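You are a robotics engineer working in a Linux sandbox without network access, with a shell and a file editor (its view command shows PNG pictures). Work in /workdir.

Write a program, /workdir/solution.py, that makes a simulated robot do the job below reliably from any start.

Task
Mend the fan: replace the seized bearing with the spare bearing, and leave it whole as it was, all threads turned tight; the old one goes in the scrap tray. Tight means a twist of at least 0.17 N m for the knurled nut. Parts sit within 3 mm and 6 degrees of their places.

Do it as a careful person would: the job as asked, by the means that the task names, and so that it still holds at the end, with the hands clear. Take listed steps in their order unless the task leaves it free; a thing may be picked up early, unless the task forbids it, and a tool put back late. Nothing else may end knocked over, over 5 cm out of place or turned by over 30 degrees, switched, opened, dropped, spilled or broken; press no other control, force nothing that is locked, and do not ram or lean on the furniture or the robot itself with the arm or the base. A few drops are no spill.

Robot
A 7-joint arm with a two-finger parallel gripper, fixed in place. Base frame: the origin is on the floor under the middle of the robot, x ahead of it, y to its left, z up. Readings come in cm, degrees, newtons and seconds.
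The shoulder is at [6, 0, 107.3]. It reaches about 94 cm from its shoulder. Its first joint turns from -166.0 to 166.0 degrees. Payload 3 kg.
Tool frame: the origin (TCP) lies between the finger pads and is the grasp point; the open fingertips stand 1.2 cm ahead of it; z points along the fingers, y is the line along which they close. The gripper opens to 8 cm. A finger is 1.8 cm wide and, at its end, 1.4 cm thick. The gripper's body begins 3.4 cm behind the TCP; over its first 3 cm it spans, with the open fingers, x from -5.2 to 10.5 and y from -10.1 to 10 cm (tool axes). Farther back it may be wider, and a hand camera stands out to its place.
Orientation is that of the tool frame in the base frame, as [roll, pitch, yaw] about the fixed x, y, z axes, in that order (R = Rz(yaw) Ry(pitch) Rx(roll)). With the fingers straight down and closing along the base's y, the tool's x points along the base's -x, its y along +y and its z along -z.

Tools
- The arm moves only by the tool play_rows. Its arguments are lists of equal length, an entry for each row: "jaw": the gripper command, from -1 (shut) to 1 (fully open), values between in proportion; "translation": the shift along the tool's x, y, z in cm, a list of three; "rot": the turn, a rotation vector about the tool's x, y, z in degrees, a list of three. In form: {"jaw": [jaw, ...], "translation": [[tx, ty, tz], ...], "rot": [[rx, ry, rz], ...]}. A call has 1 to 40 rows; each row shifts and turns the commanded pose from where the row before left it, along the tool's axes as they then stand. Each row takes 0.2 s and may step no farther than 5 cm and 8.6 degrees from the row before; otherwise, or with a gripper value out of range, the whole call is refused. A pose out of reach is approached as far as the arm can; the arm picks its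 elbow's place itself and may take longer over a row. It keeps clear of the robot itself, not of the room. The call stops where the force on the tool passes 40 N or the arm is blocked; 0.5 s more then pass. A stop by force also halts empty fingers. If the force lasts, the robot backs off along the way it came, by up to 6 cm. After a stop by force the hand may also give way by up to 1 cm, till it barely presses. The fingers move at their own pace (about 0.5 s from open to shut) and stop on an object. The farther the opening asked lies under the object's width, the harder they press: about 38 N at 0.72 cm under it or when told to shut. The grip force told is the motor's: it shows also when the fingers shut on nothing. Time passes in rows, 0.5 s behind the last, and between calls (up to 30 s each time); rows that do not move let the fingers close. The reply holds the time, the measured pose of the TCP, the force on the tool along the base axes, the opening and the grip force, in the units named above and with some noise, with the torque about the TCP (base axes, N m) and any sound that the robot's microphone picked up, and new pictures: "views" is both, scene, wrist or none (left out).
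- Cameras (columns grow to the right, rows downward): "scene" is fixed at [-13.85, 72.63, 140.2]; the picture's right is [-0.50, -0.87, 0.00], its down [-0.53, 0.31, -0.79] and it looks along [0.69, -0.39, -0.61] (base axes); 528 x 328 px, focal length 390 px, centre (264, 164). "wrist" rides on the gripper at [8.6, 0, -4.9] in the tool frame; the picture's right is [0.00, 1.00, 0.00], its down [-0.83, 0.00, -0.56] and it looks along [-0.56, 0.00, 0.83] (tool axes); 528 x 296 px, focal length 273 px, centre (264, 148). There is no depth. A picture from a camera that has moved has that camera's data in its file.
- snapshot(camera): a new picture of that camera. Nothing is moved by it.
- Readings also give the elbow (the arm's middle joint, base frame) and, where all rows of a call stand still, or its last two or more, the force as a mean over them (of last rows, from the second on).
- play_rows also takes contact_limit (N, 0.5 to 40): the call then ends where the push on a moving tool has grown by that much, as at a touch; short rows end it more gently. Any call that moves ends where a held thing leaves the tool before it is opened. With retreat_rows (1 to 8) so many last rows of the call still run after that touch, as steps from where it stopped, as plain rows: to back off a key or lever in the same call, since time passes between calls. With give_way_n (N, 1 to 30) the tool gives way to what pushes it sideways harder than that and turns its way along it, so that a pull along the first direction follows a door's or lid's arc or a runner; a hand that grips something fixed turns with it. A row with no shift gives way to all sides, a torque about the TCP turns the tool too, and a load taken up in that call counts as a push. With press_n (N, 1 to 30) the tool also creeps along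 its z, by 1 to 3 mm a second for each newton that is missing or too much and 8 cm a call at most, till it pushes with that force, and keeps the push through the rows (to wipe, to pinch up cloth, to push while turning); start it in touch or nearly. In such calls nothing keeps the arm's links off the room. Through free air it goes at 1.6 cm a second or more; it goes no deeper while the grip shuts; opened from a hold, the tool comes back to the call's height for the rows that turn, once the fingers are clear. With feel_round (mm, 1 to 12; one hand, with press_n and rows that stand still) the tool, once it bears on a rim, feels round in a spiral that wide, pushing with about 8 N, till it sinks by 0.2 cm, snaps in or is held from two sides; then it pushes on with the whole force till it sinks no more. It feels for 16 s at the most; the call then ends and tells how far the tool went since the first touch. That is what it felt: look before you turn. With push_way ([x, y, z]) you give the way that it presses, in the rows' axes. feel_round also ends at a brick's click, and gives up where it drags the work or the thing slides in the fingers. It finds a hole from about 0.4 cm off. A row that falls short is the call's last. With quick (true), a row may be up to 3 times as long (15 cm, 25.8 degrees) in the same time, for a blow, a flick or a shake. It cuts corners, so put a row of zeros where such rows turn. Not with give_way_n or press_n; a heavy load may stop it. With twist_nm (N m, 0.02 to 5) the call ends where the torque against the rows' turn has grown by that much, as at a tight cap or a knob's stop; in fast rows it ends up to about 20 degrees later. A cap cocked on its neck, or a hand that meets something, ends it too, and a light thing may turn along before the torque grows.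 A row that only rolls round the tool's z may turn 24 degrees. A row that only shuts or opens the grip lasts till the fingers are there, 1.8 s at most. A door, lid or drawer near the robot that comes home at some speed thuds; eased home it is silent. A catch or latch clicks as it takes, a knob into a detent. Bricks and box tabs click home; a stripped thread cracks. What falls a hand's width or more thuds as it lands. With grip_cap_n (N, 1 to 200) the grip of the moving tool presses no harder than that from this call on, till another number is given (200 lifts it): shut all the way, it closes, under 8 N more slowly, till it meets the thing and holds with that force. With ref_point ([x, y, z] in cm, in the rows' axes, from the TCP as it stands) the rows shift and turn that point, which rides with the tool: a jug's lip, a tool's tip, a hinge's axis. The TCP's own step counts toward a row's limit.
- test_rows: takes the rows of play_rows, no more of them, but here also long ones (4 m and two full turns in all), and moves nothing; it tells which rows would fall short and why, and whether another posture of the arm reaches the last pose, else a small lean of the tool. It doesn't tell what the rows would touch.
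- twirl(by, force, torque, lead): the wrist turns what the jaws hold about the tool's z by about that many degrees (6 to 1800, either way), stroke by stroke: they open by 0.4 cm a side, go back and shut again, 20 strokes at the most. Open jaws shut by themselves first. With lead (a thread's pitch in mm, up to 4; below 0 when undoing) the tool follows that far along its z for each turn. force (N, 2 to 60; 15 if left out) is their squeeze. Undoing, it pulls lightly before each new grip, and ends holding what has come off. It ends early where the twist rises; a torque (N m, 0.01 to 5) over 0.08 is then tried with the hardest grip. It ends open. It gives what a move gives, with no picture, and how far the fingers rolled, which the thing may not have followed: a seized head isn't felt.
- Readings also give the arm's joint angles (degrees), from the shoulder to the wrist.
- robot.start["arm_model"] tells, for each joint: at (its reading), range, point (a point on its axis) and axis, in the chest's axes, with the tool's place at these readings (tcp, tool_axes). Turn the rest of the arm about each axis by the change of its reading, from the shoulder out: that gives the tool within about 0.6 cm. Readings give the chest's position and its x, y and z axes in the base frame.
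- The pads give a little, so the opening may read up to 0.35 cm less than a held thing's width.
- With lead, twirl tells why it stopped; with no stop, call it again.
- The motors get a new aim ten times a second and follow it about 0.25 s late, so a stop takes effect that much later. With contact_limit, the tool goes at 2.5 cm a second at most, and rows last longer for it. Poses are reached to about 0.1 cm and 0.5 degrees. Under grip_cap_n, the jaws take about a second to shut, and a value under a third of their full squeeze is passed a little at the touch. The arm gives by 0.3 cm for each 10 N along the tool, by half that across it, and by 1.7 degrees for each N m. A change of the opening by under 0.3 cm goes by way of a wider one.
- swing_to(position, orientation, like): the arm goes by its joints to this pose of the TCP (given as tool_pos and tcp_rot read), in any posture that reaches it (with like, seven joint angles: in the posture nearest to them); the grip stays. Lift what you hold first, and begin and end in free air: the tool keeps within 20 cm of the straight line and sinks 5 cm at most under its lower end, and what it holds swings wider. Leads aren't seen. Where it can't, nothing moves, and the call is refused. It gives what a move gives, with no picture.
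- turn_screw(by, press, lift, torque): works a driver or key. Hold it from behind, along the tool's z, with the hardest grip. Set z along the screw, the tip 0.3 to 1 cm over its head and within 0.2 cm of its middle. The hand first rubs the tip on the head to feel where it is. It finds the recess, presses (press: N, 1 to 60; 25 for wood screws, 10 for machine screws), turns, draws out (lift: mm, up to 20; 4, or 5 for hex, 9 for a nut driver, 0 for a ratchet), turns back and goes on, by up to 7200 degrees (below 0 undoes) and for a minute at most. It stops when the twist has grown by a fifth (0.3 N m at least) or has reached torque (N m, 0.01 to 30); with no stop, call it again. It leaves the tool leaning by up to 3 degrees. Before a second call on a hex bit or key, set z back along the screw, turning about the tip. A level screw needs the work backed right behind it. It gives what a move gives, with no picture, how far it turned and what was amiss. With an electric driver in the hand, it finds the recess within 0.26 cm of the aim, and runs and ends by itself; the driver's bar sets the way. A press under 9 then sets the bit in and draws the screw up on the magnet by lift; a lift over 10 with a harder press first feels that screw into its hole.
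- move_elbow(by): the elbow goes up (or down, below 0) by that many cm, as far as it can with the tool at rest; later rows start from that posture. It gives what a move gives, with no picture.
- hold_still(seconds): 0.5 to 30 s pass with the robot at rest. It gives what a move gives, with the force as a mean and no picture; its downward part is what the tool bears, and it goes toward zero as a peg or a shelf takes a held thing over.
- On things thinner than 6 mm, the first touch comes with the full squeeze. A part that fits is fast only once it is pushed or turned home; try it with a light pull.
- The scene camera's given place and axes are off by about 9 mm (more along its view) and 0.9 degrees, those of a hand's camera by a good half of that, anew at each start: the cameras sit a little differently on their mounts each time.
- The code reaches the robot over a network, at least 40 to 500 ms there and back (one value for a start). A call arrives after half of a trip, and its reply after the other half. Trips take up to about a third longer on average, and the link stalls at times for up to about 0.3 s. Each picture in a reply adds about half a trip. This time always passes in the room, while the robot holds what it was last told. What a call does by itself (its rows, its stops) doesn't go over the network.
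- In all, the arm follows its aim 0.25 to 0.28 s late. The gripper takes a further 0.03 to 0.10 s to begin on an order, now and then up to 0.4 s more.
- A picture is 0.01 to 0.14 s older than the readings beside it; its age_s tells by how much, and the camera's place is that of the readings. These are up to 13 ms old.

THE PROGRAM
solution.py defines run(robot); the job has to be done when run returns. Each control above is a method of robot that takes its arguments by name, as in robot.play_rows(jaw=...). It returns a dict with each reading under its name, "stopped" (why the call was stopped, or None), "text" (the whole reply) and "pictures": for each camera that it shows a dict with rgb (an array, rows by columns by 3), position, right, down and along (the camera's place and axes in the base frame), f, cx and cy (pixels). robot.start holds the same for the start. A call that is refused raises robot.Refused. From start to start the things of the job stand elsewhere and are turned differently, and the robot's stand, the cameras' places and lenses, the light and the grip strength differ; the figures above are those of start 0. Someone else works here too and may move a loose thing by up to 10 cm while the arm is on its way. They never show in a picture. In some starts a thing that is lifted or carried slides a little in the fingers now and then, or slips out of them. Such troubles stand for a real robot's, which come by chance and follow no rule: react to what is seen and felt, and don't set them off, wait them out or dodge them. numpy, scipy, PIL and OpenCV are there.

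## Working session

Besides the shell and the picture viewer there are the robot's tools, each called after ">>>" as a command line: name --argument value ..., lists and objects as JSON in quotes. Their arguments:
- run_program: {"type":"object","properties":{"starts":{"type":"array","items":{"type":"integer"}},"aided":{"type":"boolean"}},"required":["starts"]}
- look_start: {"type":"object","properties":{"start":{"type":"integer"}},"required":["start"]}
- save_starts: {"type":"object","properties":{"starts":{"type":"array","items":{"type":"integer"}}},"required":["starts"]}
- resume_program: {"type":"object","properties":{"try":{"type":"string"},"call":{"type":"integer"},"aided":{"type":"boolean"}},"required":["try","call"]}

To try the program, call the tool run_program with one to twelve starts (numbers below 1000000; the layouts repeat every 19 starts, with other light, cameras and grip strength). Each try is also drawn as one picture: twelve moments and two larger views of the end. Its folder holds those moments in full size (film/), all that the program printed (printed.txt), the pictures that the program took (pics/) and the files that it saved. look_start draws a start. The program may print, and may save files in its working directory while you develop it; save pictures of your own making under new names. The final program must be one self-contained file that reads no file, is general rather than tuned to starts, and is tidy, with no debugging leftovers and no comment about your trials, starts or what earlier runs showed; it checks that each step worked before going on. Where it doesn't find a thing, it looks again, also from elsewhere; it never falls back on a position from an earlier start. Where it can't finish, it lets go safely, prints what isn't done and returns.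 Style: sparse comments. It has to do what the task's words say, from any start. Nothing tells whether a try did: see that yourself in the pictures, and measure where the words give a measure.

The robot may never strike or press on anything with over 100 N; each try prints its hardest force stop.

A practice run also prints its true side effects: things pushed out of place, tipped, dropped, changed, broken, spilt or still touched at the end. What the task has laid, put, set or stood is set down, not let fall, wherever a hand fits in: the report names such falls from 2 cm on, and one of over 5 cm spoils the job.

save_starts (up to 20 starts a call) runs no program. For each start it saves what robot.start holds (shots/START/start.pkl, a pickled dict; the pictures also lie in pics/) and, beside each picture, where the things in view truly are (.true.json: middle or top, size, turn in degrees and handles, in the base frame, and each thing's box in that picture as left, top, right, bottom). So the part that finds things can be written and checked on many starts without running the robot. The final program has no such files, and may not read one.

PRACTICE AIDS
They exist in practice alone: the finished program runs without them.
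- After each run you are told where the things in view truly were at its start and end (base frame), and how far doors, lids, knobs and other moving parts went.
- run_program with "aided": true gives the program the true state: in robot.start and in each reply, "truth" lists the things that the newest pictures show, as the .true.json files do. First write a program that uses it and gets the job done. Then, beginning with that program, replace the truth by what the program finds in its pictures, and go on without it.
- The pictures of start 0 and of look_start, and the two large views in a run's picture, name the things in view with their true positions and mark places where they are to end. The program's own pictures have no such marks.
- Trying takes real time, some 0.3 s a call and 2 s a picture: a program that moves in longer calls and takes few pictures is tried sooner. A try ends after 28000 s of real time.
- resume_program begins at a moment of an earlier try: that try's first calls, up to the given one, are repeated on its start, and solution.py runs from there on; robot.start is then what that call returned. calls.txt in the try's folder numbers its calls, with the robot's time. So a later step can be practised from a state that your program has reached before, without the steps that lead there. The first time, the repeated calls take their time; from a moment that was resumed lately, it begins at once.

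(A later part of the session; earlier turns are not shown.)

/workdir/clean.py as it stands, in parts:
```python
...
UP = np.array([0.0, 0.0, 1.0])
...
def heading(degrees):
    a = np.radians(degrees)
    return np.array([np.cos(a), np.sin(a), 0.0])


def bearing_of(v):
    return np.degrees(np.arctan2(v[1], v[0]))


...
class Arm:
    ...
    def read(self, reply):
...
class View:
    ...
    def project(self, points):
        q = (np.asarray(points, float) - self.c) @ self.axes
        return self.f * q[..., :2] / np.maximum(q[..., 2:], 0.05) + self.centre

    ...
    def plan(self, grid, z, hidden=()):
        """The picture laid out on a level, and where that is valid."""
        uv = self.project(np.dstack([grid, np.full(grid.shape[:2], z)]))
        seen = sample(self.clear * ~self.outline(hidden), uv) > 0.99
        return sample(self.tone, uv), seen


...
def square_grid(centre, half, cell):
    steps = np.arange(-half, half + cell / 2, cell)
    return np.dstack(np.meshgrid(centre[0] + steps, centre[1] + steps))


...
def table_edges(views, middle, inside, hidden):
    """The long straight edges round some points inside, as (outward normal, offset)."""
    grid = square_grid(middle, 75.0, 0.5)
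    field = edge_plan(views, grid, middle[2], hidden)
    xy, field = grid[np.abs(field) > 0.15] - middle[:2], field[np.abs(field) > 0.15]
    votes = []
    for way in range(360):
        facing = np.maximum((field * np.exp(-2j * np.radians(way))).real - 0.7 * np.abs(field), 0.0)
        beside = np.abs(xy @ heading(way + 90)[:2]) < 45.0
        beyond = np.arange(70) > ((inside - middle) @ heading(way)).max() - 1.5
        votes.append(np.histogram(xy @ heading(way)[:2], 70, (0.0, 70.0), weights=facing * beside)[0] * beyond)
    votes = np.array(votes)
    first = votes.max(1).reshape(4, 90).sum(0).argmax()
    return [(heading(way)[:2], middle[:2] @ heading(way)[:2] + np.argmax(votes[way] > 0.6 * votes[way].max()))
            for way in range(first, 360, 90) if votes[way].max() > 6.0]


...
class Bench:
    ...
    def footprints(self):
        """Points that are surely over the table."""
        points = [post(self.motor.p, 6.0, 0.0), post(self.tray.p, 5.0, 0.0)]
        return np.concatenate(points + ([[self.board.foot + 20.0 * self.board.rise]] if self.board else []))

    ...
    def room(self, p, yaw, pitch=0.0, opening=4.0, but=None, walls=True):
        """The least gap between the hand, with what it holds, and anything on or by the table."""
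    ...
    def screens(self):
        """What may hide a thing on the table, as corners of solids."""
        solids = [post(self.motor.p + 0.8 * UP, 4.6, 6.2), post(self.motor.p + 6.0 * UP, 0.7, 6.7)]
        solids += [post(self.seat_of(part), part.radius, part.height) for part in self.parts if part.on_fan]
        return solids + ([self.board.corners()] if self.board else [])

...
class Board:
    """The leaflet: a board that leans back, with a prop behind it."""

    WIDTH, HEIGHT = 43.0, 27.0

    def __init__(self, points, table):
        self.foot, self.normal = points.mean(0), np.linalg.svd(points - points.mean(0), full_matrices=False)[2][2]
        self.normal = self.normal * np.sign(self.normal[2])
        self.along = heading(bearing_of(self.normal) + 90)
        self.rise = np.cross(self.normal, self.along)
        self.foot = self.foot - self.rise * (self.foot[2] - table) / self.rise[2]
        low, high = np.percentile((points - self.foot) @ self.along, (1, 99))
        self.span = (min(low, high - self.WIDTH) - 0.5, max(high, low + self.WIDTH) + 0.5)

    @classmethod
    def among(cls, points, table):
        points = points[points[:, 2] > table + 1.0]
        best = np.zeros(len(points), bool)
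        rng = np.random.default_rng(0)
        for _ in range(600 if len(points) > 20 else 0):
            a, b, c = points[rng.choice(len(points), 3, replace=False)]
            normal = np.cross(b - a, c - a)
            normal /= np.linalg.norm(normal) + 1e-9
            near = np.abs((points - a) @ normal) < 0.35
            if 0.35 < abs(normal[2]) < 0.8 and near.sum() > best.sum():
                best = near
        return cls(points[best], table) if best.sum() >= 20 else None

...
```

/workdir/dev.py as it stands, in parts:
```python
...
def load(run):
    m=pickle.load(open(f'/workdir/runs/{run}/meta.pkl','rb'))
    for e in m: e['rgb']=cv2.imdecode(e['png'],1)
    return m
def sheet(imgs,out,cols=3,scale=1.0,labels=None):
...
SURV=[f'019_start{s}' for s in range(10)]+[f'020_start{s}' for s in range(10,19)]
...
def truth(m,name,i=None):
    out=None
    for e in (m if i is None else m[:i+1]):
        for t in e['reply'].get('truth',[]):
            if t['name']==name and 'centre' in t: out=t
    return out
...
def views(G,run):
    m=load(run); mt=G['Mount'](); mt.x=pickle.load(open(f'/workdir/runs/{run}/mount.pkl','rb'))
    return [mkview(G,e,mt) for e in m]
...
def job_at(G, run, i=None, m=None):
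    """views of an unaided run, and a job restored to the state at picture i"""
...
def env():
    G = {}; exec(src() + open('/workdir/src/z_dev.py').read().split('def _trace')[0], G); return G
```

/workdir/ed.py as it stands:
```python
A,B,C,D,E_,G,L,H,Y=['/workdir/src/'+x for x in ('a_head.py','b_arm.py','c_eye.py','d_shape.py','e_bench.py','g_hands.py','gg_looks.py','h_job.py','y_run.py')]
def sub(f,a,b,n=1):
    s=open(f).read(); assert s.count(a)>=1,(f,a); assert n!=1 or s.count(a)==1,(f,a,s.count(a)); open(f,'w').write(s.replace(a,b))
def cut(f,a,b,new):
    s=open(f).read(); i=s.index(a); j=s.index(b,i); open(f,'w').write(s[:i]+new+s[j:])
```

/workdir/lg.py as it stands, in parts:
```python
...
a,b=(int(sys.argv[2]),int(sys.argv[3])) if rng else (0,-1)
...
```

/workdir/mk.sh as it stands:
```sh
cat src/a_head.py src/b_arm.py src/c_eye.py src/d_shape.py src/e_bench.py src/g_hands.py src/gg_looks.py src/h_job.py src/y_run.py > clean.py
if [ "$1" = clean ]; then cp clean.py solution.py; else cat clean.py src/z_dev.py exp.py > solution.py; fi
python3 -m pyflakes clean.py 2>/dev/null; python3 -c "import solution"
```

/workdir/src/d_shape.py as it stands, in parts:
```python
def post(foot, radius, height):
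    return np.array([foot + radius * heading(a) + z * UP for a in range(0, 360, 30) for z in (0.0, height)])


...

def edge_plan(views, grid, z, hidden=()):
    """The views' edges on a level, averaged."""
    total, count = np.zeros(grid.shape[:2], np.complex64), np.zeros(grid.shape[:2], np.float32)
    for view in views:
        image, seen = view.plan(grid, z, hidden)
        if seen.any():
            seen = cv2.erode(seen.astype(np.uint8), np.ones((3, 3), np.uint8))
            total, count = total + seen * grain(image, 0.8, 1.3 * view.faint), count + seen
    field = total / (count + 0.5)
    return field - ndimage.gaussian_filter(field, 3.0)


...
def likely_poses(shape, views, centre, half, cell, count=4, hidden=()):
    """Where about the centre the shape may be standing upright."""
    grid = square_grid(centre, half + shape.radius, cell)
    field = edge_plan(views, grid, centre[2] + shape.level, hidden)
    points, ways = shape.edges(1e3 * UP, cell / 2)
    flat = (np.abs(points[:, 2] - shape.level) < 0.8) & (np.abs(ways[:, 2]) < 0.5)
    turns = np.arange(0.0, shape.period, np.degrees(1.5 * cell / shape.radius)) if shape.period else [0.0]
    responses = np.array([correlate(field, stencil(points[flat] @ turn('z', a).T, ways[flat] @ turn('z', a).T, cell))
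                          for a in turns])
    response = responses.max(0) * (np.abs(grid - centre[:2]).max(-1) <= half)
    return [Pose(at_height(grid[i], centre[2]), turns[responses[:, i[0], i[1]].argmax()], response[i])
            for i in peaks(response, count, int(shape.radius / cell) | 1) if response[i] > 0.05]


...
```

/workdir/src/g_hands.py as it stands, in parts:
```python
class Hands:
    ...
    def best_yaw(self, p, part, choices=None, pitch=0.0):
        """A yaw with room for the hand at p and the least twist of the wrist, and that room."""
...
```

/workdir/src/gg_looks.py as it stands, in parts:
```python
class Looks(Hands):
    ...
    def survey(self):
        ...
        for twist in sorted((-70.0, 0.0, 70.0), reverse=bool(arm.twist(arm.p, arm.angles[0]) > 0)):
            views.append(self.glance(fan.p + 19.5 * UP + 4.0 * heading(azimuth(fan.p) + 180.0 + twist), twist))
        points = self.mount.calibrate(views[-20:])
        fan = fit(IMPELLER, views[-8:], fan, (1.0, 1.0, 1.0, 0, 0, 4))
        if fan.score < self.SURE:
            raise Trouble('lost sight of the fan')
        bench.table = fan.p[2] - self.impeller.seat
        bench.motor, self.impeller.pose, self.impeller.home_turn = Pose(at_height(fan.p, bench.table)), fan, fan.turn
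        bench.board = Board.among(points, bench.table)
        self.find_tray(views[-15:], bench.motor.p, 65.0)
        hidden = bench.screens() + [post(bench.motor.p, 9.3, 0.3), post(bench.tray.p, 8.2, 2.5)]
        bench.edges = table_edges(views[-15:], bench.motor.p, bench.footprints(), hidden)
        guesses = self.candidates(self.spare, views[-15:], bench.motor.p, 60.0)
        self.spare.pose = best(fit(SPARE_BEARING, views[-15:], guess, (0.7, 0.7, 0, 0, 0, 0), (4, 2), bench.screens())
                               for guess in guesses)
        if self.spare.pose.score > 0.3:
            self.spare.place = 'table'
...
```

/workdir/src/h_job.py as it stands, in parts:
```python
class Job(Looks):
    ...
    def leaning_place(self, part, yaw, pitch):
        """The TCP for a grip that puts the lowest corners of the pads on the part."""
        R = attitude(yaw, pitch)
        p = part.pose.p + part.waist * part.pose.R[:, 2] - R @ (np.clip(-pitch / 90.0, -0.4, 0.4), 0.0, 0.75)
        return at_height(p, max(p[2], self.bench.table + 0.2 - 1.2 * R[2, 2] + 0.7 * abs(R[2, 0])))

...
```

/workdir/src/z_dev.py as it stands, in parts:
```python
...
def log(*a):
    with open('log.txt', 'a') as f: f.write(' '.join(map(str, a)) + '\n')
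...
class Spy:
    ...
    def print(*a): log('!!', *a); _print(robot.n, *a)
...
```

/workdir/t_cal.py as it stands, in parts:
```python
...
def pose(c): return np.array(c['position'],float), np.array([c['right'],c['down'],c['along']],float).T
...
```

```bash
cd /workdir && sed -n '/^def edge_plan/,/^def table_edges/p' src/d_shape.py; cat > v/ed1.py <<'EOF'
from dev import *
import sys
G=env(); globals().update({k:G[k] for k in ('post','square_grid','edge_plan','heading')})
ims=[]
for run in ('033_start94','032_start75'):
    m=load(run); n=max(i for i,e in enumerate(m) if 'survey' in e['tag'])+1
    job,V=job_at(G,run,n,m); b=job.bench; V=V[:n][-15:]
    for p in b.parts: p.place='fan' if p is not job.spare else 'lost'
    hidden=b.screens()+[post(b.motor.p,9.3,0.3),post(b.tray.p,8.2,2.5)]
    grid=square_grid(b.motor.p,75.0,0.5); f=edge_plan(V,grid,b.table,hidden)
    a=np.clip(np.abs(f)*400,0,255).astype(np.uint8)
    ims.append(cv2.resize(a,None,fx=2,fy=2,interpolation=cv2.INTER_NEAREST))
    xy,ff=grid[np.abs(f)>0.15]-b.motor.p[:2],f[np.abs(f)>0.15]
    way=270; facing=np.maximum((ff*np.exp(-2j*np.radians(way))).real-0.7*np.abs(ff),0); beside=np.abs(xy@heading(way+90)[:2])<45
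    print(np.round(np.histogram(xy@heading(way)[:2],70,(0,70),weights=facing*beside)[0],0).astype(int))
    if run=='033_start94': sheet([v.rgb for v in V],'v/s.png',4,0.6)
sheet(ims,'v/e.png',2)
EOF
python3 - < v/ed1.py
```

```text
def edge_plan(views, grid, z, hidden=()):
    """The views' edges on a level, averaged."""
    total, count = np.zeros(grid.shape[:2], np.complex64), np.zeros(grid.shape[:2], np.float32)
    for view in views:
        image, seen = view.plan(grid, z, hidden)
        if seen.any():
            seen = cv2.erode(seen.astype(np.uint8), np.ones((3, 3), np.uint8))
            total, count = total + seen * grain(image, 0.8, 1.3 * view.faint), count + seen
    field = total / (count + 0.5)
    return field - ndimage.gaussian_filter(field, 3.0)


def stencil(points, ways, cell):
    half = int(np.abs(points[:, :2]).max() / cell) + 3
    kernel = np.zeros((2 * half + 1,) * 2, np.complex64)
    column, row = np.round(points[:, :2] / cell).astype(int).T + half
    np.add.at(kernel, (row, column), -(ways[:, 0] + 1j * ways[:, 1]) ** 2 / len(points))
    return kernel


def peaks(response, count, spread):
    """Indices of the highest local maxima."""
    where = np.argwhere(response == ndimage.maximum_filter(response, spread))
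    return [tuple(i) for i in where[np.argsort(-response[tuple(where.T)])[:count]]]


def likely_poses(shape, views, centre, half, cell, count=4, hidden=()):
    """Where about the centre the shape may be standing upright."""
    grid = square_grid(centre, half + shape.radius, cell)
    field = edge_plan(views, grid, centre[2] + shape.level, hidden)
    points, ways = shape.edges(1e3 * UP, cell / 2)
    flat = (np.abs(points[:, 2] - shape.level) < 0.8) & (np.abs(ways[:, 2]) < 0.5)
    turns = np.arange(0.0, shape.period, np.degrees(1.5 * cell / shape.radius)) if shape.period else [0.0]
    responses = np.array([correlate(field, stencil(points[flat] @ turn('z', a).T, ways[flat] @ turn('z', a).T, cell))
                          for a in turns])
    response = responses.max(0) * (np.abs(grid - centre[:2]).max(-1) <= half)
    return [Pose(at_height(grid[i], centre[2]), turns[responses[:, i[0], i[1]].argmax()], response[i])
            for i in peaks(response, count, int(shape.radius / cell) | 1) if response[i] > 0.05]


def tinted_places(tint, views, centre, half, count=4, hidden=()):
    """Where about the centre a small patch stands out from its ground in the given colour."""
    grid = square_grid(centre, half, 0.3)
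    total, weight = np.zeros(grid.shape[:2]), np.zeros(grid.shape[:2])
    for view in views:
        image, seen = view.plan(grid, centre[2] + 1.0, hidden)
        hue, seen = image[..., 1:] @ np.float32(tint), seen.astype(np.float32)
        near, far = (cv2.GaussianBlur(hue * seen, (0, 0), blur) / (cv2.GaussianBlur(seen, (0, 0), blur) + 1e-3)
                     for blur in (2.3, 9.0))
        total, weight = total + (near - far) * seen, weight + seen
    response = total / (weight + 0.5)
    return [Pose(at_height(grid[i], centre[2]), 0.0, response[i]) for i in peaks(response, count, 9) if response[i] > 0.05]


def table_edges(views, middle, inside, hidden):
[ 0  0  0  0  0  1  0  0  0  1  1  0  1  2  1  0  1  2  5  6  0  1  8  5  1  1  1  1  1  1  1  1  1  1  1  1  1  0  0  0  1  1  1  1  1  1  1  1  1  1  0  0  1  1  1  1
  0  1  3 13  3  0  2  0  0  0  0  0  0  0]
[ 0  1  1  1  0  1  1  1  1  1  1  1  1  2  3  1  1  2  2  2  0  1  2  2  1  1  1  1  1  1  1  1  1  1  1  1  0  0  0  0  0  1  1  1  1  1  1  1  1  1  0  0  0  1  0  0
  0  1  0 11  6  0  0  0  0  0  0  0  0  0]
```

View /workdir/v/e.png

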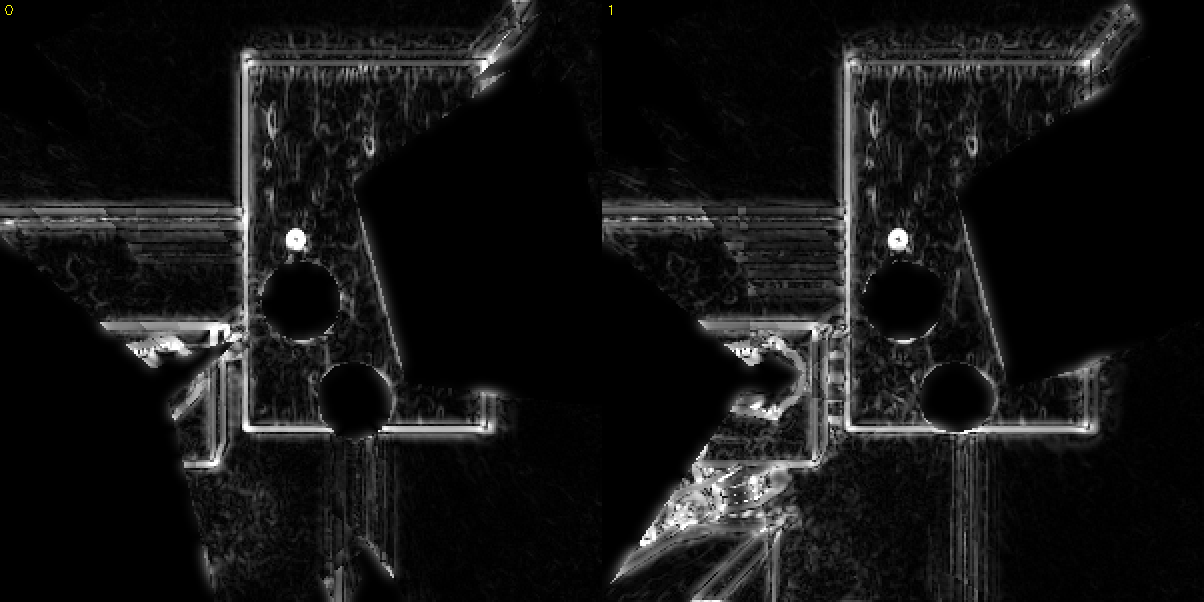

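View /workdir/v/s.png

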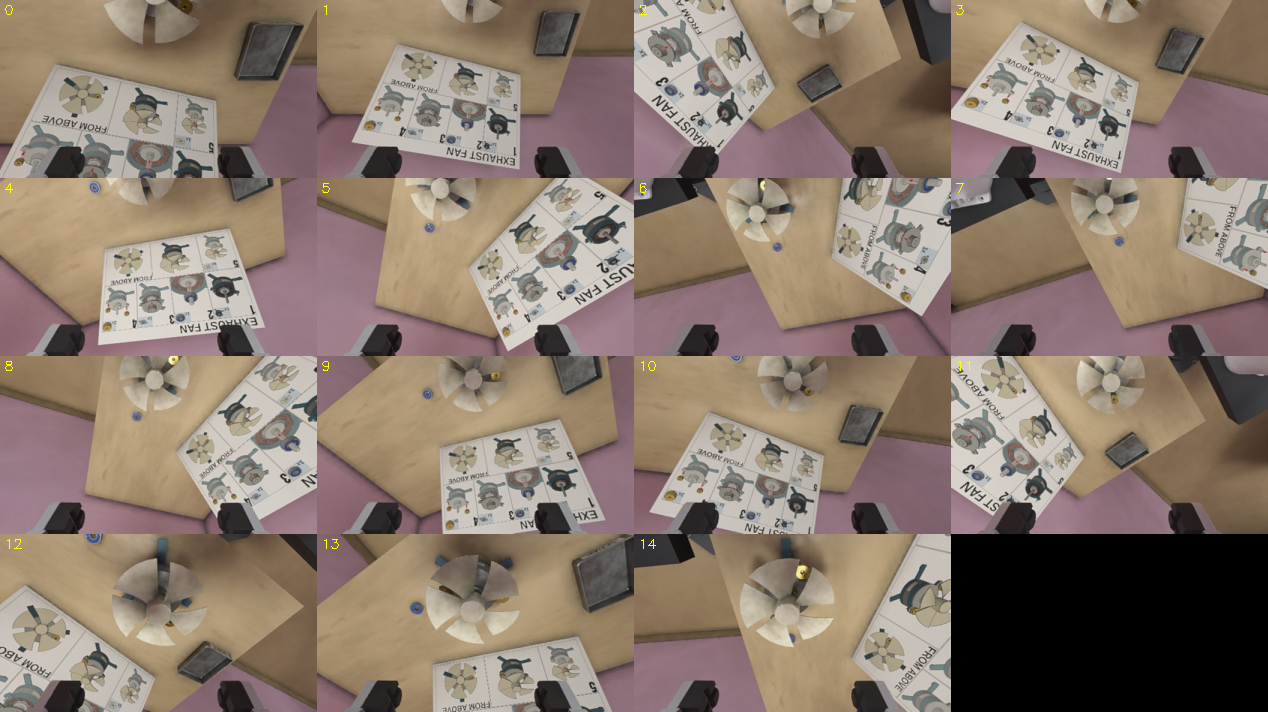

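```bash
cd /workdir && cat > v/e2.py <<'EOF'
from ed import *
s=open(D).read(); i=s.index("    votes = []\n    for way in range(360):\n        facing")
j=s.index("votes[way].max() > 6.0]\n",i)+len("votes[way].max() > 6.0]\n")
open(D,'w').write(s[:i]+'''
    def votes(way):
        facing = np.maximum((field * np.exp(-2j * np.radians(way))).real - 0.7 * np.abs(field), 0.0)
        beside = np.abs(xy @ heading(way + 90)[:2]) < 45.0
        beyond = np.arange(70) > ((inside - middle) @ heading(way)).max() - 1.5
        return np.histogram(xy @ heading(way)[:2], 70, (0.0, 70.0), weights=facing * beside)[0] * beyond

    strength, edges = np.array([votes(way).max() for way in range(360)]), []
    for way in sorted(range(strength.reshape(4, 90).sum(0).argmax(), 360, 90), key=lambda way: -strength[way]):
        counts, normal = votes(way), heading(way)[:2]
        if counts.max() > 5.0:
            offset = np.argmax(counts > 0.6 * counts.max())
            edges.append((normal, middle[:2] @ normal + offset))
            field = field * (xy @ normal < offset + 2.5)
    return edges
'''+s[j:])
EOF
python3 - < v/e2.py && sh mk.sh && cat > v/ed2.py <<'EOF'
from dev import *
import sys,glob
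from multiprocessing import Pool
G=env(); globals().update({k:G[k] for k in ('post','table_edges','bearing_of')})
def one(run):
    m=load(run); idx=[i for i,e in enumerate(m) if e['state'] and e['state']['edges']]
    if not idx: return run,None
    n=idx[0]; job,V=job_at(G,run,n,m); b=job.bench; V=V[:n][-15:]
    for p in b.parts: p.place='fan' if p is not job.spare else 'lost'
    hidden=b.screens()+[post(b.motor.p,9.3,0.3),post(b.tray.p,8.2,2.5)]
    E=table_edges(V,b.motor.p,b.footprints(),hidden)
    return run,sorted((round(bearing_of(n))%360, round(o - n @ b.motor.p[:2])) for n, o in E)
runs=sorted((d.split('/')[-1] for d in glob.glob('runs/03[0-3]_*')),key=lambda r:int(r.split('start')[1])%19)
with Pool(4) as P: R=P.map(one,runs)
last=None
for r,e in R:
    k=int(r.split('start')[1])%19
    if (k,e)!=last: print(k,r,e)
    last=(k,e)
EOF
nproc; cp v/ed2.py t_ed2.py; time python3 t_ed2.py; rm t_ed2.py
```

```text
2
0 031_start76 [(45, 38), (135, 45), (225, 21), (315, 45)]
1 031_start77 [(0, 57), (90, 37), (180, 34), (270, 21)]
1 033_start96 [(0, 57), (180, 34), (270, 21)]
2 031_start78 [(0, 57), (180, 34), (270, 14)]
2 030_start59 [(0, 56), (90, 44), (180, 35), (270, 14)]
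3 033_start98 [(135, 29), (225, 15), (315, 61)]
3 032_start79 [(45, 43), (135, 30), (225, 15), (315, 61)]
3 030_start60 [(135, 29), (225, 15), (315, 61)]
3 031_start79 [(45, 43), (135, 30), (225, 15), (315, 61)]
4 033_start99 [(0, 62), (180, 29), (270, 26)]
5 030_start62 [(0, 53), (90, 46), (180, 38), (270, 12)]
5 033_start100 [(0, 52), (180, 38), (270, 12)]
6 030_start63 [(0, 59), (90, 42), (180, 32), (270, 16)]
6 033_start101 [(0, 59), (180, 32), (270, 16)]
7 030_start64 [(0, 61), (180, 29), (270, 16)]
7 032_start83 [(0, 62), (180, 29), (270, 16)]
8 032_start84 [(0, 63), (180, 28), (270, 17)]
9 032_start85 [(0, 48), (90, 37), (180, 43), (270, 22)]
9 030_start66 [(0, 48), (180, 43), (270, 22)]
10 030_start67 [(0, 59), (90, 39), (180, 32), (270, 20)]
10 032_start86 [(0, 59), (180, 32), (270, 20)]
11 030_start68 [(90, 44), (180, 27), (270, 47)]
11 032_start87 [(0, 32), (90, 44), (180, 27), (270, 47)]
12 032_start88 [(0, 55), (180, 36), (270, 14)]
12 031_start69 [(0, 55), (90, 44), (180, 36), (270, 14)]
13 031_start70 [(45, 45), (135, 38), (225, 13), (315, 53)]
13 032_start89 [(135, 38), (225, 13), (315, 53)]
14 032_start71 [(0, 55), (180, 35), (270, 20)]
14 033_start90 [(0, 55), (90, 38), (180, 35), (270, 20)]
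14 031_start71 [(0, 55), (180, 35), (270, 20)]
15 033_start91 [(0, 44), (90, 33), (180, 46), (270, 26)]
15 031_start72 [(0, 45), (90, 33), (180, 46), (270, 26)]
16 033_start92 [(0, 67), (180, 23), (270, 15)]
17 033_start93 [(135, 32), (225, 20), (315, 58)]
18 031_start75 [(90, 32), (180, 13), (270, 59)]
real	0m32.916s
user	0m47.898s
sys	0m15.671s
```

```bash
cd /workdir && python3 lg.py 033_start100 248 250 r | cut -c1-260; cat > v/d100.py <<'EOF'
from dev import *
G=env(); globals().update({k:G[k] for k in ('attitude','reach_left','UP','bearing_of','hand_points')})
run='033_start100'; m=load(run); i=max(k for k,e in enumerate(m) if e['n']<=255)
job,V=job_at(G,run,i,m); b=job.bench; print([(p.kind,p.place,p.pose.p) for p in b.parts]); print(vars(b.board), b.walls)
part=job.spare; part.place='table'
p=part.pose.p+part.hang*UP
print(job.best_yaw(p,part))
for pitch in (-28,0,20,48): print(pitch,[round(b.room(job.leaning_place(part,y,pitch),y,pitch,part.opening,part),1) for y in range(0,360,20)])
sheet([V[k].rgb for k in range(len(m)) if 241<=m[k]['n']<=248],'v/s.png',3,0.7)
EOF
python3 - < v/d100.py
```

```text
248 39 {} p[12.27 61.79 99.4] r[179.9 0.2 164.0] f[0.6 -0.3 -0.7] w4.62 g0.0 #54
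* candidates [[14.13 61.2  74.01] t0.0 tilt0 s0.17] | spare bearing/lost [27.87 33.07 75.59] t61.1 tilt90 s0.31
* look_closer [15.   61.26 74.04] t0.0 tilt0 s0.79 | spare bearing/lost [27.87 33.07 75.59] t61.1 tilt90 s0.31 7s
* search None | spare bearing/table [15.   61.26 74.04] t0.0 tilt0 s0.79 59s
> pick_up<fit_spare
249 1  p[12.27 61.8 99.42] r[179.9 0.2 164.1] F[-0.03 -0.03 0.38] w4.62 g0.1
> move_to_the_open<pick_up<fit_spare
250 1  p[12.27 61.8 99.42] r[179.9 0.2 164.1] F[-0.21 0.03 -0.24] w4.62 g0.0
!! Trying to fit the spare bearing: the hand cannot get at the spare bearing.
> rise<search<pick_up
[('impeller', 'table', array([50.39, 39.89, 74.01])), ('end shield', 'table', array([12.79, 37.82, 74.01])), ('nut', 'table', array([39.25, 48.96, 74.01])), ('nut', 'table', array([22.22, 48.6 , 74.01])), ('seized bearing', 'tray', array([-1.09, 51.03, 74.01])), ('spare bearing', 'lost', array([15.  , 61.26, 74.04]))]
{'foot': array([38.38, 59.29, 74.01]), 'normal': array([ 0.11, -0.86,  0.5 ]), 'along': array([0.99, 0.13, 0.  ]), 'rise': array([-0.06,  0.49,  0.87]), 'span': (np.float64(-23.149654216625617), np.float64(28.90731079884298))} [(array([1., 0.]), np.float64(82.7846405042442))]
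(np.float64(231.63902222593572), np.float64(-3.9235019187931286))
-28 [np.float64(-7.3), np.float64(-10.1), np.float64(-9.6), np.float64(-9.9), np.float64(-8.4), np.float64(-6.6), np.float64(-7.9), np.float64(-6.7), np.float64(-5.5), np.float64(-3.4), np.float64(-2.3), np.float64(-2.5), np.float64(-2.8), np.float64(-3.9), np.float64(-3.9), np.float64(-5.3), np.float64(-7.1), np.float64(-8.5)]
0 [np.float64(-4.7), np.float64(-7.4), np.float64(-7.6), np.float64(-7.8), np.float64(-7.6), np.float64(-4.7), np.float64(-7.5), np.float64(-7.6), np.float64(-7.3), np.float64(-4.9), np.float64(-4.6), np.float64(-4.0), np.float64(-4.4), np.float64(-4.7), np.float64(-4.7), np.float64(-7.5), np.float64(-7.6), np.float64(-7.3)]
20 [np.float64(-3.7), np.float64(-5.2), np.float64(-5.7), np.float64(-5.3), np.float64(-5.6), np.float64(-4.5), np.float64(-5.9), np.float64(-7.1), np.float64(-8.2), np.float64(-6.5), np.float64(-5.9), np.float64(-6.5), np.float64(-6.9), np.float64(-6.5), np.float64(-6.1), np.float64(-8.0), np.float64(-6.8), np.float64(-6.1)]
48 [np.float64(-2.5), np.float64(-2.8), np.float64(-2.4), np.float64(-2.8), np.float64(-3.6), np.float64(-3.9), np.float64(-4.0), np.float64(-6.7), np.float64(-9.0), np.float64(-8.8), np.float64(-8.6), np.float64(-11.3), np.float64(-14.2), np.float64(-12.2), np.float64(-9.0), np.float64(-8.0), np.float64(-7.0), np.float64(-4.0)]
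```

```bash
cd /workdir && sed -n 1,125p src/c_eye.py; python3 - <<'EOF'
import json,glob
for f in sorted(glob.glob('/workdir/shots/*/pics/*scene.true.json'))[:4]:
    d=json.load(open(f)); d=d if isinstance(d,list) else d.get('things',d)
    print([t for t in d if 'leaf' in t['name']])
EOF
```

```text
LENS = np.array([[0.0, -0.8264, -0.5631], [1.0, 0.0, 0.0], [0.0, -0.5631, 0.8264]])  # camera axes in the tool


def sample(image, uv):
    """Bilinear values at pixel places of any shape."""
    flat = uv.reshape(-1, 2).astype(np.float32)
    n = len(flat)
    grid = np.resize(flat, (-(-n // 512), 512, 2))
    values = cv2.remap(image, grid, None, cv2.INTER_LINEAR, borderMode=cv2.BORDER_REPLICATE)
    return values.reshape(-1, *image.shape[2:])[:n].reshape(uv.shape[:-1] + image.shape[2:])


def summit(profile):
    i = int(np.argmax(profile[1:-1])) + 1
    a, b, c = profile[i - 1:i + 2]
    return i + float(np.clip(0.5 * (a - c) / min(a - 2 * b + c, -1e-9), -1, 1))


class Mount:
    """Where the hand camera truly sits on the tool."""

    def __init__(self):
        self.x = np.array([8.6, 0.0, -4.93, 0.0, 0.0, 0.0])

    @staticmethod
    def axes(x):
        return LENS @ Rotation.from_rotvec(x[3:], degrees=True).as_matrix()

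    def calibrate(self, views):
        """Fit the mount to features shared by the views and to the open fingertips."""
        first, second, a, b = matched_rays(views)
        if len(a) < 40:
            raise Trouble('too little texture in view to calibrate the hand camera')
        tools = np.array([v.p for v in views])
        axes = np.array([v.R for v in views])
        f, centre = views[0].f, views[0].centre
        tips = fingertip_marks(views)

        def epipolar(x):
            c, r = tools + axes @ x[:3], axes @ self.axes(x)
            base = c[second] - c[first]
            ra, rb = np.einsum('nij,nj->ni', r[first], a), np.einsum('nij,nj->ni', r[second], b)
            la = np.einsum('nji,nj->ni', r[first], np.cross(base, rb))[:, :2]
            lb = np.einsum('nji,nj->ni', r[second], np.cross(base, ra))[:, :2]
            return f * np.sum(ra * np.cross(base, rb), 1) / np.sqrt(np.sum(la ** 2 + lb ** 2, 1) + 1e-9)

        def fingers(x):
            marks = np.array([[-0.68, -4.018, 1.124], [0.5, -4.6, 1.238], [-0.68, 4.018, 1.124], [0.5, 4.6, 1.238]])
            q = (marks - x[:3]) @ self.axes(x)
            return (f * q[:, :2] / q[:, 2:] + centre)[range(4), [0, 1, 0, 1]] - tips

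        x = self.x
        for gate, scale in ((20.0, 3.0), (4.0, 1.0), (1.5, 0.3)):
            good = np.abs(epipolar(x)) < gate

            def misfit(x):
                e = epipolar(x)[good] / scale
                e = np.sign(e) * np.sqrt(np.log1p(e ** 2)) * scale
                return np.concatenate([e, 2.5 * fingers(x), 0.05 * (x - self.x)])
            x = optimize.least_squares(misfit, x).x
        if good.sum() < 30 or np.abs(fingers(x)).max() > 2.5:
            raise Trouble('the hand camera would not calibrate')
        self.x = x
        return triangulate(views, first[good], second[good], a[good], b[good])


def matched_rays(views):
    pairs = []
    for (i, one), (j, other) in itertools.combinations(enumerate(views), 2):
        (ra, da), (rb, db) = one.features, other.features
        if min(len(ra), len(rb)) > 5 and np.linalg.norm(one.c - other.c) > 3.0:
            pairs += [(i, j, *ra[m.queryIdx], *rb[m.trainIdx]) for m, rival in cv2.BFMatcher().knnMatch(da, db, k=2)
                      if m.distance < 0.8 * rival.distance]
    pairs = np.array(pairs).reshape(-1, 8)
    return pairs[:, 0].astype(int), pairs[:, 1].astype(int), pairs[:, 2:5], pairs[:, 5:]


def triangulate(views, first, second, a, b):
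    c, r = np.array([v.c for v in views]), np.array([v.axes for v in views])
    a, b = np.einsum('nij,nj->ni', r[first], a), np.einsum('nij,nj->ni', r[second], b)
    normal = np.cross(a, b)
    square = np.sum(normal ** 2, 1)
    along = np.sum(np.cross(c[second] - c[first], b) * normal, 1) / np.maximum(square, 1e-9)
    sound = (square > 0.03 * np.sum(a ** 2, 1) * np.sum(b ** 2, 1)) & (along > 5)
    return (c[first] + along[:, None] * a)[sound]


def fingertip_marks(views):
    """Inner column and top row of the left and of the right pad."""
    grey = np.mean([v.rgb.mean(2) for v in views if v.width > 7.8], 0)
    top_of_band, columns = int(0.66 * len(grey)), grey.shape[1]
    marks = []
    for side in (1, -1):
        half = ndimage.gaussian_filter(grey[top_of_band:, ::side][:, :columns // 2], 0.7)
        labels, count = ndimage.label(half < 0.55 * np.median(half[:15, 100:]))
        if not count:
            raise Trouble('the fingertips are not to be seen')
        rows, cols = np.nonzero(labels == 1 + np.argmax(np.bincount(labels.ravel())[1:]))
        top = max(rows.min(), 5)
        inner = int(np.clip(cols[rows < top + 45].max(), 30, columns // 2 - 8))
        down, across = np.gradient(half)
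        row = top - 5 + np.mean([summit(-down[top - 5:top + 6, c]) for c in range(inner - 24, inner - 11)])
        edge = [summit(across[r, inner - 6:inner + 6]) for r in range(top + 12, min(top + 34, len(half)))]
        column = inner - 6 + ndimage.uniform_filter1d(np.array(edge), 5).max()
        marks += [column if side > 0 else columns - 1 - column, top_of_band + row]
    return np.array(marks)


class View:
    """A picture of the hand camera, placed by the tool's pose and the mount."""

    def __init__(self, reply, mount):
        picture = reply['pictures']['wrist']
        self.mount = mount
        self.rgb = np.asarray(picture['rgb'], np.uint8)
        self.f = picture['f']
        self.centre = np.array([picture['cx'], picture['cy']]) - 0.5
        self.p = np.array(reply['tool_pos'], float)
        self.R = np.array([picture['right'], picture['down'], picture['along']], float).T @ LENS.T
        self.width = reply['grip_width']

    @property
    def c(self):
[]
[{'name': 'fan leaflet', 'centre': [32.1, 74.4, 87.3], 'size': [42.0, 19.3, 26.5], 'yaw': 6.0, 'tilt': 0, 'foot_top_z': [74.0, 100.5], 'box': [144, 90, 257, 217]}]
[]
[]
```

```bash
cd /workdir && sed -n 125,220p src/c_eye.py
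```

```text
    def c(self):
        return self.p + self.R @ self.mount.x[:3]

    @property
    def axes(self):
        return self.R @ Mount.axes(self.mount.x)

    def project(self, points):
        q = (np.asarray(points, float) - self.c) @ self.axes
        return self.f * q[..., :2] / np.maximum(q[..., 2:], 0.05) + self.centre

    def outline(self, solids, grow=0):
        """Mask of convex solids, each given by its corners."""
        mask = np.zeros(self.rgb.shape[:2], np.uint8)
        for corners in solids:
            cv2.fillConvexPoly(mask, cv2.convexHull(np.clip(self.project(corners), -4e3, 4e3).round().astype(np.int32)), 1)
        return cv2.dilate(mask, np.ones((2 * grow + 1,) * 2, np.uint8)) > 0

    @cached_property
    def clear(self):
        """1 where the picture shows neither a finger nor its own border."""
        sections = ((1.25, 0.65, 1.5), (0.8, 0.95, 1.7), (-1.0, 1.1, 2.1), (-2.2, 1.2, 3.4))
        fingers = [np.array([[x, side * (self.width / 2 + y), z] for z, half, thick in pair
                             for x in (-half, half) for y in (0.0, thick)]) @ self.R.T + self.p
                   for side in (-1, 1) for pair in zip(sections, sections[1:])]
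        clear = ~self.outline(fingers, 3)
        clear[:2], clear[-2:], clear[:, :2], clear[:, -2:] = False, False, False, False
        return clear.astype(np.float32)

    @cached_property
    def features(self):
        grey = cv2.cvtColor(self.rgb, cv2.COLOR_RGB2GRAY)
        mask = np.full(grey.shape, 255, np.uint8)
        mask[int(0.7 * len(grey)):, 60:200] = mask[int(0.7 * len(grey)):, -200:-60] = 0
        sift = cv2.SIFT_create(1500, contrastThreshold=0.02, enable_precise_upscale=True)
        keys, looks = sift.detectAndCompute(grey, mask)
        if not keys:
            return np.zeros((0, 3)), None
        uv = (np.array([k.pt for k in keys]) - self.centre) / self.f
        return np.c_[uv, np.ones(len(uv))], np.sqrt(looks / looks.sum(1, keepdims=True))

    @cached_property
    def tone(self):
        """Log brightness, redness and blueness: shade and colour cast only add to these."""
        r, g, b = np.log(self.rgb.astype(np.float32) + 10.0).transpose(2, 0, 1)
        return np.dstack([(r + g + b) / 3, r - g, b - g])

    @cached_property
    def slopes(self):
        return slopes(self.tone, 0.8)

    @cached_property
    def faint(self):
        """The slope of an edge that just stands out from the picture's noise."""
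        return 0.012 + 2.0 * np.percentile(np.sqrt(sum(np.sum(g ** 2, -1) for g in self.slopes)), 30)

    def plan(self, grid, z, hidden=()):
        """The picture laid out on a level, and where that is valid."""
        uv = self.project(np.dstack([grid, np.full(grid.shape[:2], z)]))
        seen = sample(self.clear * ~self.outline(hidden), uv) > 0.99
        return sample(self.tone, uv), seen


class RoomView(View):
    """A picture of the fixed camera."""

    c = axes = None

    def __init__(self, picture):
        self.rgb = np.asarray(picture['rgb'], np.uint8)
        self.f = picture['f']
        self.centre = np.array([picture['cx'], picture['cy']]) - 0.5
        self.c = np.array(picture['position'], float)
        self.axes = np.array([picture['right'], picture['down'], picture['along']], float).T
        self.clear = np.pad(np.ones(np.subtract(self.rgb.shape[:2], 4), np.float32), 2)


def square_grid(centre, half, cell):
    steps = np.arange(-half, half + cell / 2, cell)
    return np.dstack(np.meshgrid(centre[0] + steps, centre[1] + steps))


def slopes(image, blur):
    smooth = cv2.GaussianBlur(image, (0, 0), blur)
    return cv2.Sobel(smooth, -1, 1, 0, ksize=1, scale=0.5), cv2.Sobel(smooth, -1, 0, 1, ksize=1, scale=0.5)


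def grain(image, blur, faint):
    """Edges as complex numbers: twice the normal's angle, and a length from 0 (flat) to 1."""
    gx, gy = slopes(image, blur)
    g = gx + 1j * gy
    return (np.sum(g * g, -1) / (np.sum(np.abs(g) ** 2, -1) + faint ** 2)).astype(np.complex64)


def correlate(field, kernel):
    return signal.fftconvolve(field, np.conj(kernel[::-1, ::-1]), 'same').real
```

```bash
cd /workdir && cat > v/e3.py <<'EOF'
from ed import *
sub(C,'''    def plan(self, grid, z, hidden=()):
        """The picture laid out on a level, and where that is valid."""
        uv = self.project(np.dstack([grid, np.full(grid.shape[:2], z)]))
''','''    def plan(self, grid, z, hidden=()):
        """The picture laid out on a grid of places at the heights z, and where that is valid."""
        uv = self.project(np.dstack([grid, np.full(grid.shape[:2], z)]))
''')
sub(E_,"""    WIDTH, HEIGHT = 43.0, 27.0

    def __init__(self, points, table):""","""    WIDTH, HEIGHT = 42.0, 27.0

    def __init__(self, points, table, views):""")
sub(E_,"""        self.span = (min(low, high - self.WIDTH) - 0.5, max(high, low + self.WIDTH) + 0.5)
""","""        self.span = self.find_ends(views, min(low, high - self.WIDTH) - 1.0, max(high, low + self.WIDTH) + 1.0)

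    def find_ends(self, views, low, high):
        \"\"\"The two upright edges a board's width apart, if they show between low and high.\"\"\"
        steps, width = np.arange(low - 1.0, high + 1.0, 0.25), int(self.WIDTH / 0.25)
        face = self.foot + steps[:, None] * self.along + np.arange(2.0, 28.0, 0.25)[:, None, None] * self.rise
        profile = edge_plan(views, face[..., :2], face[..., 2], (), 8.0).real.mean(0)
        pairs = profile[:-width] + profile[width:]
        start = steps[pairs.argmax()]
        return (start - 1.0, start + self.WIDTH + 1.0) if pairs.max() > 0.3 else (low, high)
""")
sub(E_,"def among(cls, points, table):","def among(cls, points, table, views):")
sub(E_,"return cls(points[best], table) if","return cls(points[best], table, views) if")
sub(L,"Board.among(points, bench.table)","Board.among(points, bench.table, views[-15:])")
sub(D,'''def edge_plan(views, grid, z, hidden=()):''','''def edge_plan(views, grid, z, hidden=(), spread=3.0):''')
sub(D,"return field - ndimage.gaussian_filter(field, 3.0)","return field - ndimage.gaussian_filter(field, spread)")
EOF
python3 - < v/e3.py && sh mk.sh && cat > t_b.py <<'EOF'
from dev import *
import sys,glob,json
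from multiprocessing import Pool
G=env()
T={}
for k,run in enumerate(SURV):
    t=truth(load(run),'fan leaflet')
    if t: T[k]=np.array(t['centre'])
def one(run):
    m=load(run); idx=[i for i,e in enumerate(m) if e['state'] and e['state']['edges']]
    if not idx: return run,None
    n=idx[0]; job,V=job_at(G,run,n,m); b=job.bench.board; V=V[:n][-15:]
    k=int(run.split('start')[1])%19
    lo,hi=b.span; s=b.find_ends(V,lo-0.5,hi+0.5)
    steps=np.arange(lo-1.5,hi+1.5,.25); face=b.foot+steps[:,None]*b.along+np.arange(2,28,.25)[:,None,None]*b.rise
    pr=G['edge_plan'](V,face[...,:2],face[...,2],(),8.0).real.mean(0); pa=pr[:-168]+pr[168:]; i=pa.argmax()
    rest=np.where(np.abs(np.arange(len(pa))-i)>6,pa,-1).max()
    mid=(T[k]-b.foot)@b.along if k in T else np.nan
    return run,f'{hi-lo:.0f} err {np.mean(s)-mid:+.1f} w{s[1]-s[0]:.0f} s{pa.max():.2f}/{rest:.2f}'
runs=sorted((d.split('/')[-1] for d in glob.glob('runs/03[0-3]_*')),key=lambda r:int(r.split('start')[1])%19)
with Pool(2) as P: R=P.map(one,runs)
print(' | '.join(f"{r.split('start')[1]}: {e}" for r,e in R))
EOF
time python3 t_b.py
```

```text
76: 48 err +0.1 w44 s1.40/0.04 | 95: 48 err -0.0 w44 s1.41/0.03 | 77: 53 err -0.0 w44 s1.36/0.13 | 96: 51 err +0.1 w44 s1.42/0.06 | 78: 49 err +0.0 w44 s1.32/0.04 | 97: 50 err +0.1 w44 s1.18/0.05 | 59: 48 err -0.1 w44 s1.31/0.07 | 98: 54 err +0.0 w44 s1.29/0.16 | 79: 50 err +0.0 w44 s1.36/0.02 | 60: 51 err -0.0 w44 s1.25/0.10 | 79: 50 err -0.1 w44 s1.37/0.04 | 99: 49 err -0.0 w44 s1.39/0.02 | 80: 54 err +0.0 w44 s1.39/0.18 | 61: 51 err +0.1 w44 s1.29/0.02 | 62: 50 err -0.0 w44 s1.25/0.02 | 100: 52 err -0.3 w44 s1.28/0.09 | 81: 51 err +0.1 w44 s1.44/0.04 | 63: 54 err -0.1 w44 s1.25/0.15 | 101: 55 err +0.1 w44 s1.28/0.26 | 82: 52 err +0.1 w44 s1.45/0.13 | 64: 53 err -0.1 w44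 s1.27/0.13 | 83: 52 err -0.0 w44 s1.32/0.04 | 84: 52 err +0.1 w44 s1.28/0.15 | 65: 49 err -0.1 w44 s1.44/0.03 | 85: 51 err +0.2 w44 s1.41/0.02 | 66: 51 err +0.1 w44 s1.42/0.06 | 67: 50 err +0.2 w44 s1.18/0.02 | 86: 55 err +0.0 w44 s1.20/0.13 | 68: 49 err +0.0 w44 s1.41/0.05 | 87: 49 err -0.0 w44 s1.48/0.05 | 88: 51 err -0.1 w44 s1.43/0.04 | 69: 49 err -0.0 w44 s1.25/0.05 | 70: 49 err +0.1 w44 s1.41/0.03 | 89: 49 err +0.1 w44 s1.18/0.06 | 71: 52 err +0.2 w44 s1.04/0.07 | 90: 52 err +0.1 w44 s0.97/0.12 | 71: 55 err -0.0 w44 s1.06/0.10 | 91: 52 err +0.2 w44 s1.35/0.09 | 72: 52 err -0.0 w44 s1.36/0.05 | 92: 61 err -0.3 w44 s0.56/0.27 | 73: 59 err -12.2 w60 s0.26/0.21 | 93: 51 err +0.1 w44 s1.34/0.06 | 74: 49 err +0.1 w44 s1.36/0.05 | 75: 50 err -0.1 w44 s1.40/0.05 | 94: 51 err +0.1 w44 s1.48/0.05 | 75: 50 err -0.1 w44 s1.40/0.05
real	0m21.983s
user	0m32.774s
sys	0m7.992s
```

```bash
cd /workdir && cat > v/e4.py <<'EOF'
from ed import *
sub(E_,"""        low, high = np.percentile((points - self.foot) @ self.along, (1, 99))
        self.span = self.find_ends(views, min(low, high - self.WIDTH) - 1.0, max(high, low + self.WIDTH) + 1.0)
""","""        low, high = np.percentile((points - self.foot) @ self.along, (15, 85))
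        self.span = self.find_ends(views, min(low, high - self.WIDTH) - 1.0, max(high, low + self.WIDTH) + 1.0)
""")
EOF
python3 - < v/e4.py && sh mk.sh && sed -i 's/lo,hi=b.span; s=b.find_ends(V,lo-0.5,hi+0.5)/lo,hi=b.span; lo-=10; hi+=10; s=b.find_ends(V,lo-0.5,hi+0.5)/' t_b.py && python3 t_b.py | tr '|' '\n' | awk '{split($6,a,"[s/]"); if (a[2]<1.0 || $4>0.35 || $4<-0.35 || a[3]>0.5) print}' | tr '\n' '|'; cat > v/d100.py <<'EOF'
from dev import *
G=env(); globals().update({k:G[k] for k in ('attitude','reach_left','UP','bearing_of','hand_points')})
run='033_start100'; m=load(run); i=max(k for k,e in enumerate(m) if e['n']<=255)
job,V=job_at(G,run,i,m); b=job.bench; b.board.span=b.board.find_ends(V[:15],-30,35); print(b.board.span)
part=job.spare; part.place='table'
p=part.pose.p+part.hang*UP
print(job.best_yaw(p,part))
for pitch in (-28,-14,0,20,48): print(pitch,*[round(b.room(job.leaning_place(part,y,pitch),y,pitch,part.opening,part),1) for y in range(0,360,20)])
EOF
python3 - < v/d100.py
```

```text
 98: 74 err +0.0 w44 s1.29/0.52 | 60: 71 err -0.0 w44 s1.26/0.54 | 81: 71 err +0.1 w44 s1.43/0.59 | 101: 75 err +0.1 w44 s1.28/0.57 | 82: 72 err +0.1 w44 s1.45/0.51 | 84: 72 err +0.1 w44 s1.28/0.58 | 65: 69 err -0.1 w44 s1.44/0.58 | 85: 71 err +0.2 w44 s1.41/0.56 | 66: 71 err +0.1 w44 s1.42/0.57 | 67: 70 err +0.2 w44 s1.18/0.52 | 86: 75 err +0.0 w44 s1.19/0.51 | 87: 69 err -0.0 w44 s1.48/0.53 | 88: 71 err -0.1 w44 s1.43/0.52 | 69: 69 err -0.0 w44 s1.25/0.54 | 70: 69 err +0.1 w44 s1.41/0.54 | 90: 72 err +0.1 w44 s0.97/0.41 | 73: 79 err +0.2 w44 s1.24/0.51 |(np.float64(-17.0), np.float64(27.0))
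(np.float64(201.63902222593572), np.float64(0.1555151270750983))
-28 -5.8 -6.2 -6.4 -5.6 -4.3 -3.9 -3.7 -2.0 0.6 -1.4 -1.1 -1.2 -1.2 -0.1 -2.4 -4.0 -4.3 -3.9
-14 -5.5 -5.2 -5.1 -5.0 -2.8 -4.0 -3.4 -2.7 -0.3 0.4 0.4 0.4 -0.1 -1.2 -3.5 -3.7 -3.9 -2.8
0 -4.3 -4.0 -4.3 -4.0 -2.1 -4.0 -3.4 -3.4 -1.2 -0.1 0.2 -0.7 -0.8 -2.1 -4.0 -3.4 -3.4 -2.2
20 -2.8 -2.0 -2.0 -2.8 -0.9 -3.1 -3.8 -4.1 -3.2 -2.5 -3.2 -3.5 -3.3 -3.2 -4.0 -3.7 -2.4 -0.9
48 0.5 0.5 0.5 -1.1 -2.5 -1.4 -3.7 -4.7 -5.2 -5.2 -7.5 -10.9 -10.8 -7.7 -4.0 -3.0 -0.8 0.3
```

```bash
cd /workdir && cat > v/creep.py <<'EOF'
import re,glob,sys,numpy as np
for d in sorted(glob.glob('/workdir/runs/'+sys.argv[1]+'*')):
    tag='';out=[];prev=None;first=None;acts=[]
    for l in open(d+'/log.txt'):
        if l.startswith('>'):
            for k,n in (('undo_nut','U'),('tighten','T'),('pull_impeller','i'),('lift_shield','s'),('scrap_bearing','b'),('press<fit_spare','B'),('fit_shield','S'),('press<fit_imp','I')):
                if k in l and ('strokes' in l or 'pull_off' in l or 'press' in l or l.strip()=='> fit_shield') and n not in acts: acts.append(n)
        m=re.match(r'\* place_motor True \[([^\]]*)\] t(\S+) tilt0 s(\S+)',l)
        if m:
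            p=np.array(m.group(1).split(),float)[:2]
            if first is None: first=p
            if prev is not None and acts and np.hypot(*(p-prev))>0.07: out.append(f"{''.join(acts)}{np.hypot(*(p-prev)):.2f}")
            prev=p;acts=[]
    print(d[-8:],f'{np.hypot(*(prev-first)):.2f}',' '.join(out))
EOF
python3 v/creep.py 032; python3 v/creep.py 033
```

```text
_start71 0.12 
_start75 0.03 U0.11 U0.09 T0.10
_start79 0.08 U0.08 U0.08 T0.11
_start81 0.19 U0.19 T0.21
_start82 0.35 U0.29 U0.14 T0.12 T0.14
_start83 0.17 U0.21 T0.23
_start84 0.19 U0.14 U0.12 T0.07 T0.18
_start85 0.02 U0.09 U0.11 T0.13 T0.21
_start86 0.21 U0.13 U0.08 T0.10 T0.28
_start87 0.04 U0.09 T0.08 T0.13
_start88 0.20 U0.08 U0.11 T0.12 T0.17
_start89 0.05 T0.09
start100 0.44 U0.36 U0.26
start101 0.52 U0.21 U0.27 S0.09 T0.23
_start90 0.36 U0.18 U0.13 T0.19
_start91 0.17 U0.13 U0.08 T0.12 T0.22
_start92 0.44 U0.17 U0.21 T0.20 T0.14
_start93 0.29 U0.24 U0.19 T0.07 T0.16
_start94 0.00 
_start95 0.22 U0.19 U0.09 T0.17
_start96 0.68 U0.20 T0.31 T0.27
_start97 0.24 U0.14 U0.09 T0.11 T0.16
_start98 0.13 U0.10 U0.07 T0.10 T0.19
_start99 0.18 i0.08 U0.12 U0.08 T0.07 T0.13
```

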